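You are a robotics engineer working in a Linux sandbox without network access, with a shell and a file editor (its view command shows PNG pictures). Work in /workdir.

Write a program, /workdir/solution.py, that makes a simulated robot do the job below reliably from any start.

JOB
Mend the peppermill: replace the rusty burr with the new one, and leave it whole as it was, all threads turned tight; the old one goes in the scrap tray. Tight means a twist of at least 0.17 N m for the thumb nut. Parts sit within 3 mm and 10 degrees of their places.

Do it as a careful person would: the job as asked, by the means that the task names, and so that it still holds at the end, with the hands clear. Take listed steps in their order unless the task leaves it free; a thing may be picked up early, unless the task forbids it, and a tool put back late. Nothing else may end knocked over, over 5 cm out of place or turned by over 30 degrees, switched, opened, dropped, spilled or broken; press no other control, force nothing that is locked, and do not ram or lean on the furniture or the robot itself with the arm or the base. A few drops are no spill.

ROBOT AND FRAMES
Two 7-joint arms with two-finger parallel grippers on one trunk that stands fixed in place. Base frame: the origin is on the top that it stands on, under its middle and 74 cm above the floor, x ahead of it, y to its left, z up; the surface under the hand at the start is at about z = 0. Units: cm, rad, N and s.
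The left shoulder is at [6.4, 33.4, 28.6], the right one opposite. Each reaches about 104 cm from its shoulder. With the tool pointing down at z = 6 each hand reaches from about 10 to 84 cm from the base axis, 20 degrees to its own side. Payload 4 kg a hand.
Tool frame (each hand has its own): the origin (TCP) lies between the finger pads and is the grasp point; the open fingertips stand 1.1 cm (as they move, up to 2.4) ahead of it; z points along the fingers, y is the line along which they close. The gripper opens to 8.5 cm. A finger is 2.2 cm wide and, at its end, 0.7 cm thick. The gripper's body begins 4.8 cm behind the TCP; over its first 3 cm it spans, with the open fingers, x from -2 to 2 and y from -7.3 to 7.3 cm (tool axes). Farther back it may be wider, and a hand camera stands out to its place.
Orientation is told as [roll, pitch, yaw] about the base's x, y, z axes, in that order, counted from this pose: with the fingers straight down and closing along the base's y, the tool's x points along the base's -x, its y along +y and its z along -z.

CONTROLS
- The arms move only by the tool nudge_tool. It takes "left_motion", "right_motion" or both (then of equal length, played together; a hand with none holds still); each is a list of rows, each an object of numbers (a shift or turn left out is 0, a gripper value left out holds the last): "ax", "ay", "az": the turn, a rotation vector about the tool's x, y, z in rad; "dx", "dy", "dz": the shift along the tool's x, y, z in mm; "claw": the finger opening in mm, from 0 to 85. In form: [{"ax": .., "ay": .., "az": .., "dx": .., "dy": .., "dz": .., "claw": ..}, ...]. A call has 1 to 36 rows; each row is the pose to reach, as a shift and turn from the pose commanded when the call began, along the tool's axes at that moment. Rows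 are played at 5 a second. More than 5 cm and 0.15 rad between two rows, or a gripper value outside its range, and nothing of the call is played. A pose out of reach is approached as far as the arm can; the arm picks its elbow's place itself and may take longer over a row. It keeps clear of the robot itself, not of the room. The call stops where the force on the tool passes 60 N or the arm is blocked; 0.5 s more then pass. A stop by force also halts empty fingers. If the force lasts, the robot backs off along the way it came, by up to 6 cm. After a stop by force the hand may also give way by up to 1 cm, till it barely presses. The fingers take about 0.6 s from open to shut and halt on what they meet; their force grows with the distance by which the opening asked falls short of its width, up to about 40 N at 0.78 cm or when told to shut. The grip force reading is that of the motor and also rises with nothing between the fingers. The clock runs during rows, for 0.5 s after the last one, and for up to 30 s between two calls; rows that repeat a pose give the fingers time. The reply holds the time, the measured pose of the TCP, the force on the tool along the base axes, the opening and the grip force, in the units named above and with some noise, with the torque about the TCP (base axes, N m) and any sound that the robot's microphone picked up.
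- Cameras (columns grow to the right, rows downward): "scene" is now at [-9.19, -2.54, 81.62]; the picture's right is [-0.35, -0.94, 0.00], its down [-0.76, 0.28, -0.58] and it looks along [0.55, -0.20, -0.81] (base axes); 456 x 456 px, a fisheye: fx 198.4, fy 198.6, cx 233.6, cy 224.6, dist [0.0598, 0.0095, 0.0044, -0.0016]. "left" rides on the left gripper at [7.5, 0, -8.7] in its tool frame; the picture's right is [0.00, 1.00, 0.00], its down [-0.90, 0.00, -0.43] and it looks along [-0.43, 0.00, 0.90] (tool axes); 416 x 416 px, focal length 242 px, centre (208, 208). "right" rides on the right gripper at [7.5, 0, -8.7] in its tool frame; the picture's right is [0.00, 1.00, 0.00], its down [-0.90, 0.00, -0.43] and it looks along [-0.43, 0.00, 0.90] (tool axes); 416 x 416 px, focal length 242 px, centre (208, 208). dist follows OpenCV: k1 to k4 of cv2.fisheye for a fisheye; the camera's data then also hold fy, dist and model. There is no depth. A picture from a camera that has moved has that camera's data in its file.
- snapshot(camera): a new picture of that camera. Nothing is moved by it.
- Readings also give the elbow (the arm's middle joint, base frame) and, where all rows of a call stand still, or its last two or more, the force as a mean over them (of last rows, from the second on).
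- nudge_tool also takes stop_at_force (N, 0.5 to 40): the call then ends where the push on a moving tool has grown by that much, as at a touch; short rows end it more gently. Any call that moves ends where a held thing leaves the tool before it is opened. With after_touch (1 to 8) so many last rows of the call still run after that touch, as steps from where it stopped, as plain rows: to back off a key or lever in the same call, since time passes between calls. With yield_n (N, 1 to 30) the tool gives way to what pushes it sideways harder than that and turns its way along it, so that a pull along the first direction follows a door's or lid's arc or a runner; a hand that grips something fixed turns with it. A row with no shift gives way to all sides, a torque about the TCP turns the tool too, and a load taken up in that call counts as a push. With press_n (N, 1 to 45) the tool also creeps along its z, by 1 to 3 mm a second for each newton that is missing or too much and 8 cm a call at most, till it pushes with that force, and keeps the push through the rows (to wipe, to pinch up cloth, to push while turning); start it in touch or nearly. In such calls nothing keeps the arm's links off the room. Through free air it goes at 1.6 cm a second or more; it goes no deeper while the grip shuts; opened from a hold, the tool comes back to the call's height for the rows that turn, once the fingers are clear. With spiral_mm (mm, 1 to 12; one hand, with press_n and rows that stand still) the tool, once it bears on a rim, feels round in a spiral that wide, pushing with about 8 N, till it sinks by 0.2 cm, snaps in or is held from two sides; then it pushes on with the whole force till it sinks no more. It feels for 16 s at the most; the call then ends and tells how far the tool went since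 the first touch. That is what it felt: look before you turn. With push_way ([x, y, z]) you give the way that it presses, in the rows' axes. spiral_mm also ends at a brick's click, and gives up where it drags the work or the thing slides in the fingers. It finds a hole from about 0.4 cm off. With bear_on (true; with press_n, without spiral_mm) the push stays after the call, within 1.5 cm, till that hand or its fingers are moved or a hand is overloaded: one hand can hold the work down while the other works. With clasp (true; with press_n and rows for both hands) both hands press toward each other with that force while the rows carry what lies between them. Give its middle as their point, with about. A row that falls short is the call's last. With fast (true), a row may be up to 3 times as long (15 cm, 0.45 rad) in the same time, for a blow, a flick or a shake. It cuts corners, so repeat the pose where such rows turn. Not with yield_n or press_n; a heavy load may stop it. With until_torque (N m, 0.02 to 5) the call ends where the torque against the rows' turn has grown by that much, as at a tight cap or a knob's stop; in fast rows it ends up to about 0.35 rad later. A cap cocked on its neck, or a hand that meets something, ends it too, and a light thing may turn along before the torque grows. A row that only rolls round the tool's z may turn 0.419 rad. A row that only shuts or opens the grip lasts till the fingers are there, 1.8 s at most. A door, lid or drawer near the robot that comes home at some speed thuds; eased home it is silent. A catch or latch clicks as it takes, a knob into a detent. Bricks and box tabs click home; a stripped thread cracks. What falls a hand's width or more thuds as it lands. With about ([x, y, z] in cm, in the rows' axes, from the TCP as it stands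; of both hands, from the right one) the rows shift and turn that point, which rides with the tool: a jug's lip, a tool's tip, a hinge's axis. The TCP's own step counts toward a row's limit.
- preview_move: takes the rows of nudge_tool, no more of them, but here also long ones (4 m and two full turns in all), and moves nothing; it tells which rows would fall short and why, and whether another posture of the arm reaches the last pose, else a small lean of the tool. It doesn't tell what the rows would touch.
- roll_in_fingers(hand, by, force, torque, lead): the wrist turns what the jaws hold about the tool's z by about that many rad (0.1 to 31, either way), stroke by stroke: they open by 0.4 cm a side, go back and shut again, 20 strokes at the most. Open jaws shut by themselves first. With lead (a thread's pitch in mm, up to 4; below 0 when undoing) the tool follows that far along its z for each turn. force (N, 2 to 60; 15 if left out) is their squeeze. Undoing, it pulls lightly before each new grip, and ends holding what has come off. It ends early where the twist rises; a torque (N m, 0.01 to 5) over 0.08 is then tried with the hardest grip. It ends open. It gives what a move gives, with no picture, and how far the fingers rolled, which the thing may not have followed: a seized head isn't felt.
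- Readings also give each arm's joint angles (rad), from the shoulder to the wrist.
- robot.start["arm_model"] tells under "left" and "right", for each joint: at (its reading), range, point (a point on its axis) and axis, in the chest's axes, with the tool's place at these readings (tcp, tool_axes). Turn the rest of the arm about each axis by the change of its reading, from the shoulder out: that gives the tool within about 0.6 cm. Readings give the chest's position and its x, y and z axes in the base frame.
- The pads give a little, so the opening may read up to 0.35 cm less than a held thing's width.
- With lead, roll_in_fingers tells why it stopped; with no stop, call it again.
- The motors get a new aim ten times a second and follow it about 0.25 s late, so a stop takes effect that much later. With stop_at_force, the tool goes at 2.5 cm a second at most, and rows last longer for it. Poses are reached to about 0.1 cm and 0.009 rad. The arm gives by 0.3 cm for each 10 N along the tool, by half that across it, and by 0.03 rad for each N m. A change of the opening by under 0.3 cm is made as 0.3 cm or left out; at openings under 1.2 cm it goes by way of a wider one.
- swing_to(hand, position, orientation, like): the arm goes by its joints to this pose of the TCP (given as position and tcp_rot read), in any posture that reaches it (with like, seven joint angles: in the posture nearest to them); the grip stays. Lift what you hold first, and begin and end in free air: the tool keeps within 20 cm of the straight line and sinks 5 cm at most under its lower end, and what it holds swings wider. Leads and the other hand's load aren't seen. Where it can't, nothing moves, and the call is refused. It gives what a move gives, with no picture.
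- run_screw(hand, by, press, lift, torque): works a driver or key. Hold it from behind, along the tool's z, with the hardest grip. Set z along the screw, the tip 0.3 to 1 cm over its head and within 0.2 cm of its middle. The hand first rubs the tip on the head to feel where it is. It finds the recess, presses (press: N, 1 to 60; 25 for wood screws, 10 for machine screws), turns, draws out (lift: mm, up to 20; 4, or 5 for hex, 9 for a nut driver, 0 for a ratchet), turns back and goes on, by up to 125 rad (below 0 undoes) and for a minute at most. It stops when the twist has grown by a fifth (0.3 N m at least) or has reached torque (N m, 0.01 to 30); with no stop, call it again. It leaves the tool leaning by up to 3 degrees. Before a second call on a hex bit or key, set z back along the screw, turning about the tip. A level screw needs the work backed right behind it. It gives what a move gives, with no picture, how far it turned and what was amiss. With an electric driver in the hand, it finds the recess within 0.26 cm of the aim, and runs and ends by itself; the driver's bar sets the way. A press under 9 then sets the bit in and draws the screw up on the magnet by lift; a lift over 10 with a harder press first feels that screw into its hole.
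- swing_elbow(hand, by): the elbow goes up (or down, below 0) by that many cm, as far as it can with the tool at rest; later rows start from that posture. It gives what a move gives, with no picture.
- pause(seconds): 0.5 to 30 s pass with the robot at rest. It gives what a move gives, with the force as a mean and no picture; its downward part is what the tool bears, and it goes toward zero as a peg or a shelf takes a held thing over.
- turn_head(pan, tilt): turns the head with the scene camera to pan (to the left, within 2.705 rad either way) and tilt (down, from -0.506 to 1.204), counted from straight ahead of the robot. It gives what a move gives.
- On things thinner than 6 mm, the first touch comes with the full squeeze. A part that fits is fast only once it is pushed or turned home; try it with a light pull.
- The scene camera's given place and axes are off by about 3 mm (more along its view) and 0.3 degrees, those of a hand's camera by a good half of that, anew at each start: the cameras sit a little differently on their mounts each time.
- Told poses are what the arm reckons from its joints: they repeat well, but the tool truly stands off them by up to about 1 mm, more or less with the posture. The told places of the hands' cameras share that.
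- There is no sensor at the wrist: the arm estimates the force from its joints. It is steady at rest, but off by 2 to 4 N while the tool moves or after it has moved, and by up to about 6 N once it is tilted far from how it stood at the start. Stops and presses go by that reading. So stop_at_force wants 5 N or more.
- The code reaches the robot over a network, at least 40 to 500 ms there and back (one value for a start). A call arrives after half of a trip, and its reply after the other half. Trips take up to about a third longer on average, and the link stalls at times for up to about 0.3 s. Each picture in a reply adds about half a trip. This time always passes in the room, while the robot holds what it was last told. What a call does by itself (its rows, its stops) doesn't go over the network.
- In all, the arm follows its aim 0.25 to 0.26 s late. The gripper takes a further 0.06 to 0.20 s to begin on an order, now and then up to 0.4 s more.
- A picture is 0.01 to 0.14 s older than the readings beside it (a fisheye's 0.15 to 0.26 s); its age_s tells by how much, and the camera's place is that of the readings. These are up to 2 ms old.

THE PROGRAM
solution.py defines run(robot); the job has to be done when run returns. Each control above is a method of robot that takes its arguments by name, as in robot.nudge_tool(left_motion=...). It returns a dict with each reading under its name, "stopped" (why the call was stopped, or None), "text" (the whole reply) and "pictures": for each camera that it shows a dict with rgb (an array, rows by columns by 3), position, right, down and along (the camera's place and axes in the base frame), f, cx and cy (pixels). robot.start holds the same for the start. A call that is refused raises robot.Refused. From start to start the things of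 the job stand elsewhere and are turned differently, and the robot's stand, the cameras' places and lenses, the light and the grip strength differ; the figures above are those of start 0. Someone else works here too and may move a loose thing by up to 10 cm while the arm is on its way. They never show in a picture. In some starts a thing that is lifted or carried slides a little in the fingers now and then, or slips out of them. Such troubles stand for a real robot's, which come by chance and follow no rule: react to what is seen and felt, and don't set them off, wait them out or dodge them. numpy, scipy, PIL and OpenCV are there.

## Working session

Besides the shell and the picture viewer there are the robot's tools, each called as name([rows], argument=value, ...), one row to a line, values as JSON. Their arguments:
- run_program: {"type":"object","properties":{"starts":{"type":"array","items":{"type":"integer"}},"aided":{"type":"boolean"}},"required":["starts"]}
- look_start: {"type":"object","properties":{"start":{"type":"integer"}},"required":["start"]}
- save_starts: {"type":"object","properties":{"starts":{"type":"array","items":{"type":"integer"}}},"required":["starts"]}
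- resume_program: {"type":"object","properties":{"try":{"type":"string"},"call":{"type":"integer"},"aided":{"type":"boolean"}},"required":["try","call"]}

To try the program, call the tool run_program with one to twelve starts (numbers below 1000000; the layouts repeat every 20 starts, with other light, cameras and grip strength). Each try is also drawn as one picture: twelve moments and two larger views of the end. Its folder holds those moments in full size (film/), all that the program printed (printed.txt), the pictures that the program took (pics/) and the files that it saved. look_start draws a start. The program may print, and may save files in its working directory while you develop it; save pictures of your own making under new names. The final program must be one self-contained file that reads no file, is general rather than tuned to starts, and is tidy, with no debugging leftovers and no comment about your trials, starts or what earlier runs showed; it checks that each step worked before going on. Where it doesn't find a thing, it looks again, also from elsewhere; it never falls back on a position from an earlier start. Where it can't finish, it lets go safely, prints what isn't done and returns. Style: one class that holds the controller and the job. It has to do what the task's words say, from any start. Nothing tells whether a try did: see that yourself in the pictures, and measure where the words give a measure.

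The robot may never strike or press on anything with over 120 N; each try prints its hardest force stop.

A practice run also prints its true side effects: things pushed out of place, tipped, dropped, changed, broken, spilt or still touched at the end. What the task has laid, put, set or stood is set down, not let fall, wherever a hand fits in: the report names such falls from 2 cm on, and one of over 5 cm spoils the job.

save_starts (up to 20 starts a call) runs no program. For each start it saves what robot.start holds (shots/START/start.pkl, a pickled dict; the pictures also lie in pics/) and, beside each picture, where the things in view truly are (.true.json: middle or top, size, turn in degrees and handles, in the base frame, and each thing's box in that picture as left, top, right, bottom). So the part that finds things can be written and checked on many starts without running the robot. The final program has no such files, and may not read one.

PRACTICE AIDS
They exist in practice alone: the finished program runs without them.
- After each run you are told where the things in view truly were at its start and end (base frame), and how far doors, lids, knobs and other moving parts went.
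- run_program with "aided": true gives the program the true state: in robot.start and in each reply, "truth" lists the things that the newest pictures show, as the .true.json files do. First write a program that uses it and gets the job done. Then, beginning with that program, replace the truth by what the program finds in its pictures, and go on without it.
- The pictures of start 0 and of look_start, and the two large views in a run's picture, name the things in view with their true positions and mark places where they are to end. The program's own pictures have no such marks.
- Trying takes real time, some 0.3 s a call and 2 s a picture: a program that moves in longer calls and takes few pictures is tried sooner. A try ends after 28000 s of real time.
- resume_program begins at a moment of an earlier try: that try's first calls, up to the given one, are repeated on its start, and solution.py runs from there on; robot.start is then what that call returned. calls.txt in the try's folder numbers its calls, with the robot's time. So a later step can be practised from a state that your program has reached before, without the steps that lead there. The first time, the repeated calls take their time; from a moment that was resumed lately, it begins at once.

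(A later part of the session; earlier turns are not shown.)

View /workdir/m.png

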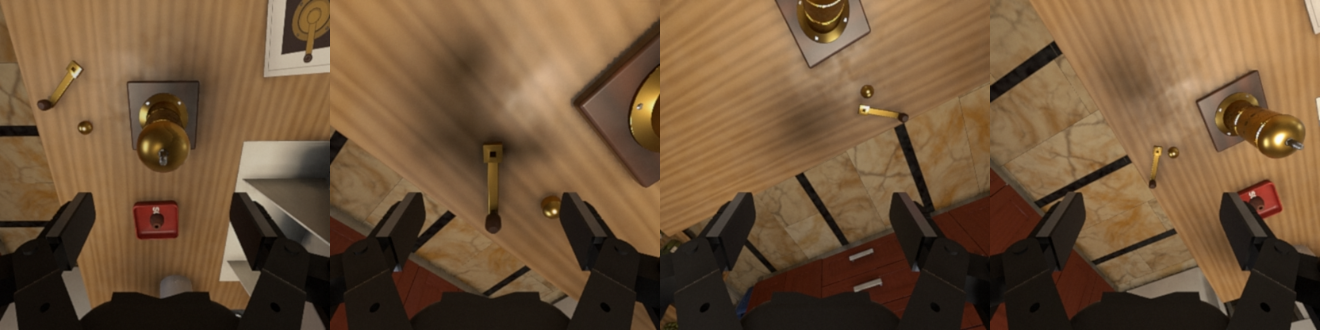

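```bash
cd /workdir && ls && wc -l core.py && cat core.py
```

```text
ba.py
build.sh
c1.py
c2.py
core.py
core_v1.py
core_v2.py
core_v3.py
dev.py
dl.sh
ds.py
e1.py
e2.py
e3.py
e4.py
e5.py
e6.py
e7.py
e8.py
e9.py
ed.py
ev.sh
ex1.py
ex2.py
ex3.py
ex4.py
ex5.py
ex6.py
ex7.py
ex8.py
ex9.py
final.py
final_v1.py
final_v2.py
final_v3.py
final_v4.py
k0.py
k1.py
kin.py
lg.sh
lib.py
lk.py
m.png
m050.png
m050b.png
m050c.png
m51.png
mc.py
mont.py
mont050.py
o1.txt
o2.py
o2.txt
off.py
ov.py
p1.py
p10.py
p11.py
p12.py
p13.py
p2.py
p3.py
p4.py
p5.py
p6.py
p7.py
p8.py
p9.py
pics
q1.py
q2.py
q3.py
q4.py
q5.py
q6.py
q7.py
q8.py
rp.py
runs
shots
sim.py
sim2.py
solution.py
start0
t1.py
t2.py
t3.py
t4.py
t5.py
t6.py
t7.py
t_cr.py
t_rim.py
v
vis.py
y1.py
y2.py
1394 core.py
"""Mend the peppermill: take it apart, swap its burr and build it up again."""
import contextlib
import itertools
import math
from collections import namedtuple

import cv2
import numpy as np
from scipy import ndimage
from scipy.spatial.transform import Rotation

# Lengths are in cm. A tool pose is (x, y, z, yaw, tilt); a thing's pose is (x, y, z, yaw) of its underside.
SIDE = {'left': 1, 'right': -1}
SHOULDER = np.array([6.0, 33.0, 28.6])
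TOOL_LENGTH = 31.0
UPPER_ARM, FOREARM = 42.1, 31.4
WRIST_RANGE = (26.0, 72.8)
WIDE = 8.5
ARM_GIVE = 0.04
TILTS = (0.7, 0.35, 0, -0.35, -0.7, -1.15)
LEANS = (0, 0.3, -0.3, 0.6, -0.6)

# seat: the underside's height on the mill; slack: how much higher it may seem in a picture; grip: the TCP's height over
# the underside; back: how far the TCP stands short of the part's axis; claw: the opening to come down with; width: the
# opening that holds it.
BURR = dict(seat=8.7, slack=0.35, grip=2.65, back=0.55, tilt=0.55, claw=4.1, width=3.25, radius=1.7, height=2.7)
PARTS = {
    'nut': dict(seat=19.7, slack=0.3, grip=2.8, back=0, tilt=0, claw=4.2, width=2.45, radius=1.3, height=2.2),
    'crank': dict(seat=18.5, slack=0.7, grip=2.5, back=0, tilt=0, claw=3.6, width=1.9, radius=1.4, height=3.7),
    'cover': dict(seat=15.4, slack=0.45, grip=2.55, back=0, tilt=0, claw=7.4, width=5.55, radius=2.8, height=3.0),
    'barrel': dict(seat=8.0, slack=0.35, grip=8.4, back=0, tilt=0, claw=7.4, width=5.3, radius=2.7, height=8.0),
    'old burr': BURR,
    'new burr': BURR,
}
STEPS = ([(name, 'table') for name in ('nut', 'crank', 'cover', 'barrel')] + [('old burr', 'tray')]
         + [(name, 'mill') for name in ('new burr', 'barrel', 'cover', 'crank', 'nut')])
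SHAFT_TOP = 20.6
TRAY_FLOOR = 0.4
KNOB_REACH = 7.5
PITCH = 0.1
THREAD = 6 * math.tau
FIRST_TURN = 2.0
STROKE = 4.8

# An upright solid: a rectangle with these half sides, turned by yaw and grown by radius. The robot's stand is some.
Solid = namedtuple('Solid', 'x y radius bottom top half yaw', defaults=((0, 0), 0))
STAND = ([Solid(0, 0, 4.8, 0, 9), Solid(-2, 0, 3, 8, 12.5, (7, 0)), Solid(6, 33, 5.5, 0, 35), Solid(6, -33, 5.5, 0, 35)]
         + [Solid(-2 - 0.21 * (z - 6), 0, 2.7, z, z + 8) for z in range(10, 66, 8)])


def lathe(*profile, x=0.0):
    """Points on a turned shape, from pairs (radius, height)."""
    angles = np.arange(24) * math.tau / 24
    return np.array([(x + r * math.cos(a), r * math.sin(a), z) for r, z in profile for a in angles])


def block(back, front, half, *heights):
    return np.array(list(itertools.product((back, front), (-half, half), heights)), float)


def tipped(lumps, waist, lean, spin=0.0):
    """A part as it lies after a spin about its axis and a lean toward x, with its waist over the origin."""
    lumps = [(Rotation.from_euler('zy', [spin, lean]).apply(lump - waist), stuff) for lump, stuff in lumps]
    height = -min(lump[:, 2].min() for lump, _ in lumps)
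    return Fall([(lump + [0, 0, height], stuff) for lump, stuff in lumps], lean, height)


# What things look like: convex lumps, each with the stuff whose colour it shows, if that is telling.
BURR_BODY = lathe((1.68, 0), (1.68, 0.9), (0.9, 2.7))
COLUMN = (lathe((2.98, 3.15), (2.69, 8)), 'brass')
FLANGE = (lathe((4.19, 2.5), (4.19, 2.6)), 'brass')
LOOKS = {
    'nut': [(lathe((1.22, 1.35), (1.03, 1.7), (0.55, 2.05), (0.1, 2.2)), 'brass'),
            (lathe((1.15, 0), (1.2, 1.35)), None)],
    'crank': [(lathe((0.53, 1.0), (0.85, 2.15), (0.87, 3.1), (0.47, 3.7), x=KNOB_REACH), 'rust'),
              (block(-0.29, 0.29, 0.29, 1.24), None), (block(-0.91, 0.91, 0.91, 0, 1.23), 'brass'),
              (block(0.95, 7.9, 0.57, 0.7, 0.75), 'brass')],
    'cover': [(lathe((0.45, 3.01)), None),
              (lathe((2.1, 0), (2.81, 1.0), (2.76, 1.46), (2.57, 1.9), (1.7, 2.6), (0.6, 3.0)), 'brass')],
    'barrel': [(lathe((2.25, 8.01)), None), (lathe((2.75, 0), (2.7, 7.95), (2.6, 8)), 'brass')],
    'old burr': [(lathe((0.46, 2.72)), None), (lathe((0.9, 2.71)), None), (BURR_BODY, 'rust')],
    'new burr': [(lathe((0.46, 2.72)), None), (lathe((0.9, 2.71)), 'steel'), (BURR_BODY, None)],
    'mill': [COLUMN, FLANGE, (block(-5.93, 5.93, 5.93, 0.4, 1.97), 'plinth')],
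    'tray': [(np.vstack([block(-5, 5, 4.4, 0, 2.2), block(-4.4, 4.4, 5, 0, 2.2)]), 'red')],
}

# How a fallen part may come to rest: its lumps, its lean and the height of its waist, where it is to be gripped.
Fall = namedtuple('Fall', 'lumps lean waist')
UPRIGHT = Fall(None, 0, 0)
NUT_SHAPE = [(lathe((0.35, 0)), None),
             (lathe((0.4, 0), (1.17, 0.28), (1.22, 1.33), (0.96, 1.79), (0.55, 2.05), (0.1, 2.2)), 'brass')]
BURR_UNDERSIDE = [(lathe((0.46, 0)), None), (lathe((1.68, 0)), None)]
FALLS = {
    'nut': [tipped(NUT_SHAPE, (0, 0, 0.8), lean) for lean in (math.pi / 2, 2.17, math.pi)],
    'crank': [tipped(LOOKS['crank'], (KNOB_REACH, 0, 2.5), math.pi / 2, spin) for spin in (math.pi / 2, -math.pi / 2)],
    'cover': [tipped([(lathe((2.1, 0)), None), LOOKS['cover'][1]], (0, 0, 1.0), lean)
              for lean in (math.pi, math.pi / 2, 2.67)],
    'barrel': [tipped(LOOKS['barrel'][1:], (0, 0, 4.0), math.pi / 2)],
    'old burr': [tipped([*BURR_UNDERSIDE, (BURR_BODY, 'rust')], (0, 0, 0.45), lean) for lean in (1.95, math.pi)],
    'new burr': [tipped([*BURR_UNDERSIDE, (BURR_BODY, stuff)], (0, 0, 0.45), lean)
                 for lean, stuff in ((1.95, 'dull'), (math.pi, 'steel'))],
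}

# How well a thing at a pose matches the edges and the colours of so many pictures.
Fit = namedtuple('Fit', 'pose edges colours views')

# Where the hands look from: (x, y to their own side, the wrist's twist).
SURVEY = ((50, 30, 0.6), (32, 24, math.pi))
SECOND_SURVEY = ((62, 16, 2.0), (62, 16, 4.3), (36, 44, 4.3), (36, 44, 2.0))
AROUND = np.array([(0, 18), (0, -18), (18, 0), (-18, 0)])
TABLE_MIDDLE = (45.0, 0.0)
VIEW_HEIGHT = 31.5
NEARBY = ((1.5, 0, 0, 0), (0, 1.5, 0, 0), (0, 0, 0, 0.3))

# The map of the table top, and the height given to whatever unknown thing stands on it.
CELL = 0.4
CORNER = np.array([-26.0, -72.0])
CELLS = (330, 360)
OBSTACLE_HEIGHT = 27.5


class MillMender:
    def __init__(self, robot):
        self.robot = robot
        self.state = robot.start
        self.aim, self.yaw, self.claw = {}, {}, {}
        for hand in SIDE:
            self.claw[hand] = self.state[hand + '_gripper_width']
            self.resync(hand)
        self.things = {}
        self.held = None
        self.lens_shift = {}
        self.ground = np.dstack([CORNER + CELL * np.stack(np.indices(CELLS), -1), np.zeros(CELLS)])
        self.tally = {key: np.zeros(CELLS, np.float32) for key in ('pale', 'wood', 'grain', 'grain squared')}
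        self.maps = None
        self.charted = []
        self.hand = None
        self.engaged = THREAD
        self.tight = True
        self.blocked = []
        self.steps = list(STEPS)

    # ---------------------------------------------------------------- poses

    @staticmethod
    def axes(poses):
        """The tool's axes, as columns, for one pose or many."""
        poses = np.asarray(poses, float)
        c, s, ct, st = np.cos(poses[..., 3]), np.sin(poses[..., 3]), np.cos(poses[..., 4]), np.sin(poses[..., 4])
        return np.stack([np.stack([-ct * c, -s, st * c], -1), np.stack([-ct * s, c, st * s], -1),
                         np.stack([-st, 0 * c, -ct], -1)], -2)

    def wrist(self, hand, poses):
        """From the shoulder to the wrist."""
        poses = np.asarray(poses, float)
        return poses[..., :3] - TOOL_LENGTH * self.axes(poses)[..., 2] - SHOULDER * [1, SIDE[hand], 1]

    def bearing(self, hand, poses):
        arm = self.wrist(hand, poses)
        return np.arctan2(arm[..., 1], arm[..., 0])

    def unwind(self, hand, pose):
        """The same pose, its yaw counted so that the last joint stays within its travel."""
        pose = np.array(pose, float)
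        bearing = self.bearing(hand, pose)
        pose[3] = bearing + (pose[3] - bearing) % math.tau
        return pose

    def measured(self, hand):
        turn = Rotation.from_euler('xyz', self.state[hand + '_tcp_rot']).as_matrix()
        return np.array(self.state[hand + '_position'], float), turn * [-1, 1, -1]

    def resync(self, hand):
        """Takes the measured pose as the commanded one; the last joint tells how far the wrist is wound."""
        self.aim[hand], self.yaw[hand] = self.measured(hand), 0.0
        wound = SIDE[hand] * self.state[hand + '_joint angles'][6]
        self.yaw[hand] = self.bearing(hand, self.pose(hand)) + math.pi - wound
        self.yaw[hand] = self.pose(hand)[3]

    def pose(self, hand):
        place, frame = self.aim[hand]
        yaw = self.yaw[hand] + math.remainder(math.atan2(-frame[0, 1], frame[1, 1]) - self.yaw[hand], math.tau)
        return np.array([*place, yaw, math.atan2(-frame[2, 0], -frame[2, 2])])

    @staticmethod
    def raised(pose, by):
        return np.asarray(pose, float) + [0, 0, by, 0, 0]

    # ---------------------------------------------------------------- moving

    def call(self, control, **arguments):
        self.state = getattr(self.robot, control)(**arguments)
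        return self.state

    def rows(self, hand, poses, claw=None):
        place, frame = self.aim[hand]
        shifts = 10 * (poses[:, :3] - place) @ frame
        turns = Rotation.from_matrix(frame.T @ self.axes(poses)).as_rotvec()
        # A turn of more than half a circle has to go on the way that it began.
        for before, turn in zip(turns, turns[1:]):
            axis = turn / max(np.linalg.norm(turn), 1e-9)
            turn += axis * math.tau * round((before - turn) @ axis / math.tau)
        rows = [dict(zip(('dx', 'dy', 'dz', 'ax', 'ay', 'az'), map(float, (*shift, *turn))))
                for shift, turn in zip(shifts, turns)]
        return rows if claw is None else [dict(row, claw=10 * claw) for row in rows]

    def move(self, hand, goal, step=4.0, claw=None, **options):
        """Goes straight to a pose; tells whether it got there without a stop."""
        start, goal = self.pose(hand), np.asarray(goal, float)
        length = np.linalg.norm(goal[:3] - start[:3])
        turn = math.hypot(*(goal[3:] - start[3:]))
        count = max(1, math.ceil(max(length / step, turn / 0.13)))
        poses = np.linspace(start, goal, count + 1)[1:]
        if claw is not None:
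            self.claw[hand] = claw
        for chunk in np.array_split(poses, math.ceil(count / (22 if turn > 2.8 else 36))):
            reply = self.call('nudge_tool', **{hand + '_motion': self.rows(hand, chunk, claw)}, **options)
            place, frame = self.measured(hand)
            end = chunk[-1]
            on_line = "on the row's line" in (reply['stopped'] or '')
            if on_line:
                share = (place - start[:3]) @ (goal[:3] - start[:3]) / max(length, 1e-6) ** 2
                end = start + share * (goal - start)
            self.aim[hand], self.yaw[hand] = (end[:3], self.axes(end)), end[3]
            drift = np.linalg.norm(place - end[:3])
            astray = drift > 0.5 or Rotation.from_matrix(frame.T @ self.axes(end)).magnitude() > 0.05
            if astray or reply['stopped'] and not on_line:
                self.resync(hand)
            elif drift > 0.2 and not options:
                self.log('   drift', np.round(place - end[:3], 2))
                self.aim[hand] = place, self.axes(end)
            if astray or reply['stopped']:
                return False
        return True

    def set_claw(self, hand, opening):
        self.claw[hand] = opening
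        self.call('nudge_tool', **{hand + '_motion': [{'claw': 10 * opening}]})
        return self.state[hand + '_gripper_width']

    def in_reach(self, hand, way):
        """Asks the robot whether the arm can follow these poses from where it is."""
        way = np.array([self.pose(hand), *way])
        legs = [np.linspace(a, b, 2 + int(abs(b[3] - a[3]) / 1.5))[1:]
                for a, b in zip(way, way[1:]) if not np.allclose(a, b)]
        if not legs:
            return True
        try:
            reply = self.robot.preview_move(**{hand + '_motion': self.rows(hand, np.vstack(legs))})
        except self.robot.Refused:
            return False
        self.log('   preview', reply['text'][:170] if 'fall short' in reply['text'] else '')
        return 'fall short' not in reply['text']

    # ---------------------------------------------------------------- planning

    def solids(self, name):
        x, y, z, yaw = self.things[name]
        if name == 'mill':
            return [Solid(x, y, 0.2, 0, 1.8, (6, 6), yaw), Solid(x, y, 3.0, 0, 8.7), Solid(x, y, 0.5, 0, SHAFT_TOP)]
        if name == 'tray':
            return [Solid(x, y, 0.6, 0, 2.2, (4.5, 4.5), yaw)]
        if name == 'crank':
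            dx, dy = KNOB_REACH * math.cos(yaw), KNOB_REACH * math.sin(yaw)
            return [Solid(x + dx / 2, y + dy / 2, 1.2, z, z + 1.2, (KNOB_REACH / 2, 0), yaw),
                    Solid(x + dx, y + dy, 1.2, z, z + 3.7)]
        return [Solid(x, y, PARTS[name]['radius'], z, z + PARTS[name]['height'])]

    @staticmethod
    def beside(solid, points):
        """How far points lie outside a solid, seen from above."""
        dx, dy, c, s = points[..., 0] - solid.x, points[..., 1] - solid.y, math.cos(solid.yaw), math.sin(solid.yaw)
        return np.hypot(np.maximum(np.abs(c * dx + s * dy) - solid.half[0], 0),
                        np.maximum(np.abs(c * dy - s * dx) - solid.half[1], 0)) - solid.radius

    def table_maps(self):
        """For each cell, the distance to the nearest unknown thing, and to the edge of the bare table top.

        The top is where the wood's grain falls on itself from all sides; the floor beyond it shifts.
        """
        if self.maps is None:
            pale, wood, grain = (self.tally[key] for key in ('pale', 'wood', 'grain'))
            agreement = (cv2.GaussianBlur(grain ** 2 - self.tally['grain squared'], (0, 0), 4)
                         / np.maximum(cv2.GaussianBlur(wood * (wood - 1), (0, 0), 4), 0.3))
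            bare = (agreement > 0.15 + 0.5 / np.maximum(wood, 1)) & (wood >= 2)
            solid = ~bare & (pale >= 2) & (pale > wood)
            for known in STAND + [known for name in self.things for known in self.solids(name)]:
                solid &= self.beside(known, self.ground) > 1.5
< truncated lines 388-1177 >
...  if self.claw[hand]:
            self.set_claw(hand, 0)
        return self.holding() and bool(direct)

    def stand_up(self, name, fall):
        """Grips a fallen part by its waist, swings it upright as far as the wrist allows and lets it go."""
        hand, part, where = self.hand, PARTS[name], self.things[name]
        claw, goals, swings = part['claw'] + 0.6, [], {}
        turns = np.arange(0, math.tau, math.pi if fall.lean < math.pi else math.pi / 4)
        for turn, tilt in itertools.product(turns, TILTS):
            overlap = min(1.0, (fall.waist - 0.25 - 1.1 * abs(math.sin(tilt))) / math.cos(tilt))
            if overlap > 0.3:
                offset = np.array([0, 0, self.finger_length(part['width']) - overlap])
                grip = self.tool_pose(hand, where + [0, 0, fall.waist, 0], where[3] + turn, tilt, offset)
                end = np.clip(tilt + (-fall.lean if turn else fall.lean), min(TILTS), max(TILTS))
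                swings[tuple(grip)] = end, offset
                lean_left = fall.lean - abs(end - tilt)
                goals += self.goal(hand, [self.raised(grip, 7), grip], claw, None, [name], 8 * lean_left, -0.6)
        found = self.find_way(hand, goals, WIDE)
        if not found:
            raise RuntimeError(f'there is no way to grip the fallen {name}')
        way, (_, grip) = found
        self.log('STAND UP', name, np.round(grip, 2), swings[tuple(grip)])
        if not self.follow(hand, way):
            return
        self.set_claw(hand, claw)
        if self.feel_down(grip[2], step=0.3) < grip[2] + 0.5 and abs(self.set_claw(hand, 0) - part['width']) < 0.6:
            self.rise(7, step=1.0)
            self.blocked.append(Solid(*self.things.pop(name)[:2], 3, 0, 0))
            self.swing_down(name, *swings[tuple(grip)])
        self.set_claw(hand, claw)
        self.rise(part['height'] + 4, step=1.5)
        self.set_claw(hand, WIDE)

    def swing_down(self, name, tilt, offset):
        """Brings a part that is held at an offset down on a roomy spot, with the tool at this tilt."""
        hand, part, goals = self.hand, PARTS[name], []
        for (spot, cost), yaw in itertools.product(self.free_spots(hand, name), np.arange(0, math.tau, math.pi / 4)):
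            pose = self.tool_pose(hand, [*spot, part['height'] / 2], yaw, tilt, offset)
            cost += 0.3 * max(20 - self.on_map(0, [spot])[0], 0)
            goals += self.goal(hand, [self.raised(pose, 5), pose], part['claw'], None, cost=cost)
        found = self.find_way(hand, goals, part['width'])
        if found:
            self.follow(hand, found[0])
        self.feel_down(1.0, step=0.3)
        place, frame = self.measured(hand)
        self.things[name] = np.array([*(place + frame @ offset)[:2], 0, 0])

    def check_load(self, view, freedoms, least=0.0):
        """Notes how the held part truly lies in the fingers, if it is off by the least that counts."""
        name = self.held['name']
        pose, score = self.refine([view], LOOKS[name], self.things[name], freedoms)
        shift = (pose - self.things[name])[:3]
        self.log('  load', name, np.round(self.aim[self.hand][1].T @ shift, 2), round(score, 2))
        if score > 0.25 and np.linalg.norm(shift) > least:
            self.held['offset'] += self.aim[self.hand][1].T @ shift
            self.holding()

    def bring(self, target):
        """Carries the held part to hang over its target; tells whether it hangs there."""
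        for room in (0.8, 0.8, 0.8, -0.3, -0.3):
            goals = self.put_goals(self.hand, self.held, target, room)
            found = self.find_way(self.hand, goals, self.state[self.hand + '_gripper_width'], self.held)
            if not found:
                continue
            arrived = self.follow(self.hand, found[0])
            if not self.holding():
                return False
            if arrived:
                self.lift_elbow(self.hand)
                view = self.look(self.hand)
                if self.held:
                    self.check_load(view, [[0, 0, 0.8, 0]], least=0.2)
                    if target == 'table' or self.track(target, view):
                        return True
                    self.look_about(target)
                if not self.holding():
                    return False
        return False

    def release(self):
        """Lets go of the part where it stands, and backs off upward."""
        name, self.held = self.held['name'], None
        part = PARTS[name]
        self.set_claw(self.hand, part['claw'])
        top = max(self.things[name][2] + part['height'], SHAFT_TOP if self.on_mill(name) else 0)
        self.rise(top + 3.5 - self.pose(self.hand)[2], step=1.5)
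        self.rise(3, claw=WIDE)

    def set_down(self, target):
        """Stands the held part on the table or in the tray; tells whether it is seen there."""
        name = self.held['name']
        for _ in range(3):
            if not self.bring(target):
                return False
            start = self.pose(self.hand)[2]
            rest = start - self.things[name][2] + (TRAY_FLOOR if target == 'tray' else 0)
            self.rise(rest + 2.5 - start)
            height = self.feel_down(rest - 1.0, step=0.3)
            if not self.holding():
                return False
            if height < rest + 0.8:
                self.release()
                return self.spot(name)
            self.blocked.append(Solid(*self.things[name][:2], 3, 0, self.things[name][2]))
            self.rise(start - height)
        return False

    def mount(self):
        """Threads the held part onto the shaft and lets it go on its seat; tells whether it is seen on the mill."""
        name, hand = self.held['name'], self.hand
        if not self.bring('mill'):
            return False
        mill, pose = self.things['mill'], self.pose(hand)
        seat = np.array([*mill[:2], PARTS[name]['seat']])
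        swing = math.remainder(mill[3] - self.things[name][3], math.tau) if name == 'crank' else 0
        pose = self.tool_pose(hand, seat, pose[3] + swing, pose[4], self.held['offset'])
        rest = pose[2] + (PITCH * THREAD / math.tau if name == 'nut' else 0)
        self.move(hand, self.raised(pose, SHAFT_TOP + 1.0 - seat[2]), step=1.0)
        for attempt in range(4):
            if attempt:
                way = self.aim[hand][1].T @ [0, 0, -1]
                self.call('nudge_tool', **{hand + '_motion': [{}] * 2}, press_n=6, spiral_mm=4, push_way=way.tolist())
                self.resync(hand)
            short = self.feel_down(rest - 0.7, force=5) - rest
            self.log('MOUNT', name, round(short, 2))
            if not self.holding():
                return False
            if short < 0.3 and (name != 'nut' or self.catch_thread()):
                break
        else:
            # A part that hangs on the shaft is safe to let go, and the picture tells whether it is home.
            if name == 'nut' or short > 0.9:
                self.rise(SHAFT_TOP + 2.5 - self.things[name][2], step=1.0)
                return False
        if name == 'nut':
            self.tight = self.tighten()
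        self.release()
        return self.spot(name)

    def roll(self, to, **options):
        """Rolls the upright hand to a yaw, on the mill's axis and as high as the thumb nut is on its thread.

        Tells whether it got there. Only a row that does nothing but roll may be long, so the first makes the shift.
        """
        nut, (place, frame) = PARTS['nut'], self.aim[self.hand]
        height = nut['seat'] + nut['grip'] + PITCH * (THREAD - self.engaged) / math.tau
        end = np.array([*self.things['mill'][:2], height, to, 0])
        shift, turn = 10 * (end[:3] - place) @ frame, self.pose(self.hand)[3] - to
        rows = [dict(zip(('dx', 'dy', 'dz', 'az'), map(float, (*shift, angle))))
                for angle in np.linspace(0, turn, 2 + int(abs(turn) / 0.4))]
        reply = self.call('nudge_tool', **{self.hand + '_motion': rows}, **options)
        place = self.measured(self.hand)[0]
        arrived = np.linalg.norm(place - end[:3]) < 0.15
        if 'press_n' in options:
            end[2] = place[2] - ARM_GIVE * options['press_n']
        elif not arrived:
            self.log('   drift', np.round(place - end[:3], 2))
            end[:3] = place
        self.aim[self.hand], self.yaw[self.hand] = (end[:3], self.axes(end)), to
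        if reply['stopped']:
            self.resync(self.hand)
        return arrived

    def wind_back(self, twist):
        """Lets the thumb nut go and twists the wrist so far from its middle, with the fingertips clear of the crank."""
        self.set_claw(self.hand, PARTS['nut']['width'] + 1.1)
        yaw = self.bearing(self.hand, self.pose(self.hand)) + math.pi + twist
        if not self.roll(yaw):
            self.roll(yaw)

    def regrip(self, twist, grip):
        """Grips the thumb nut anew at this twist of the wrist; tells whether the fingers met it."""
        self.wind_back(twist)
        return self.set_claw(self.hand, grip) > (grip + PARTS['nut']['width']) / 2 - 0.05

    def feel_axis(self, way):
        """Grips the thumb nut from two sides; that draws the hand onto its axis, so that turning drags nothing."""
        for twist in (way * math.pi / 4, -way * math.pi / 4):
            if self.regrip(twist, 0):
                place, frame = self.measured(self.hand)
                across = np.array([*frame[:2, 1], 0, 0])
                self.note('mill', self.things['mill'] + across * (across[:2] @ (place[:2] - self.things['mill'][:2])))

    def stroke(self, way, length, grip):
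        """Turns the thumb nut with a fresh grip: off if way is 1, on if it is -1. Tells whether the fingers met it."""
        length = min(length, STROKE)
        if not self.regrip(-way * length / 2, grip):
            return False
        self.engaged -= way * length
        self.roll(self.yaw[self.hand] + way * length, press_n=4)
        return True

    def comes_free(self):
        """Tries the gripped thumb nut with a light pull, and sets it back if it holds."""
        rest = self.pose(self.hand)
        if self.rise(0.9, step=0.15, stop_at_force=7):
            return True
        self.move(self.hand, rest)
        return False

    def unscrew(self):
        """Turns the thumb nut off until a light pull lifts it."""
        self.tight = False
        self.feel_axis(1)
        for _ in range(18):
            if self.engaged > -0.3:
                if not self.stroke(1, STROKE, 0):
                    return
                continue
            self.set_claw(self.hand, 0)
            if self.comes_free():
                return
            self.engaged = 0.0
        raise RuntimeError('the thumb nut does not come off')

    def catch_thread(self):
        """Turns the held thumb nut a little way on; tells whether its thread has caught."""
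        start = self.pose(self.hand)
        turned = start + [0, 0, -PITCH * FIRST_TURN / math.tau, -FIRST_TURN, 0]
        turned[:3] += (self.axes(start) - self.axes(turned)) @ self.held['offset']
        self.move(self.hand, turned)
        if self.comes_free():
            self.move(self.hand, self.raised(start, 0.9))
            self.feel_down(start[2] - 0.6, force=5)
            return False
        self.engaged = FIRST_TURN
        return True

    def tighten(self):
        """Runs the thumb nut down lightly, then turns it tight and tries it once more."""
        nut = PARTS['nut']
        self.feel_axis(-1)
        while self.engaged < THREAD - 2.5:
            if not self.stroke(-1, THREAD - 1.5 - self.engaged, nut['width'] - 0.4):
                return False
        self.engaged, tight = THREAD, 0
        self.wind_back(1.2)
        for _ in range(7):
            reply = self.call('roll_in_fingers', hand=self.hand, by=1.0 if tight else 10.0, force=20.0,
                              lead=10 * PITCH, torque=0.33)
            self.resync(self.hand)
            why = reply['stopped'] or ''
            tight = tight + 1 if 'torque asked' in why else 0
            if tight == 2 or 'nothing' in why:
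                break
        return tight == 2

    # ---------------------------------------------------------------- the job

    def placed_right(self, name, target):
        """Whether a part was last seen as it should be: on the table, in the tray or seated on the mill."""
        if name not in self.things or self.held and self.held['name'] == name:
            return False
        where = self.things[name]
        if target != 'mill':
            return not self.on_mill(name) and self.in_tray(where) == (target == 'tray')
        askew = name == 'crank' and abs(math.remainder(where[3] - self.things['mill'][3], math.tau)) > 0.075
        loose = name == 'nut' and not self.tight
        return self.on_mill(name) and where[2] < PARTS[name]['seat'] + 0.1 and not askew and not loose

    def transfer(self, name, target):
        """Brings a part to the table, the tray or the mill, and finds it again whenever it gets away."""
        self.log('TRANSFER', name, target)
        for _ in range(8):
            if self.placed_right(name, target):
                break
            if self.take(name, target) and (self.mount() if target == 'mill' else self.set_down(target)):
                continue
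            if self.held and self.set_down('table'):
                continue
            if self.held:
                raise RuntimeError(f'there is no way to put the {name} down')
            self.search(name)
        if not self.placed_right(name, target):
            raise RuntimeError(f'the {name} does not get to the {target}')

    def work_off(self):
        while self.steps:
            self.transfer(*self.steps[0])
            self.steps.pop(0)

    def mend(self):
        self.find_things()
        self.find_room()
        self.work_off()
        if not (self.spot('crank') and self.placed_right('crank', 'mill')):
            self.steps = [('nut', 'table'), ('crank', 'mill'), ('nut', 'mill')]
            self.work_off()

    def let_go(self):
        """Sets down what is still in the hand, and takes the hand away."""
        if self.holding():
            self.set_down('table')
        if self.holding():
            self.mount()
        if self.holding():
            self.feel_down(PARTS[self.held['name']]['grip'] - 1)
        if self.holding():
            self.release()
        if self.hand:
            self.set_claw(self.hand, WIDE)
            self.park(self.hand)

    def run(self):
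        for work in (self.mend, self.let_go):
            try:
                work()
            except Exception as trouble:
                print(f'Stopped: {trouble}.')
        if self.steps:
            print('Not done:', ', '.join(f'{name} to the {target}' for name, target in self.steps))
        else:
            print('The mill has its new burr and is tight again; the rusty burr is in the scrap tray.')

    def log(self, *words):
        pass
```

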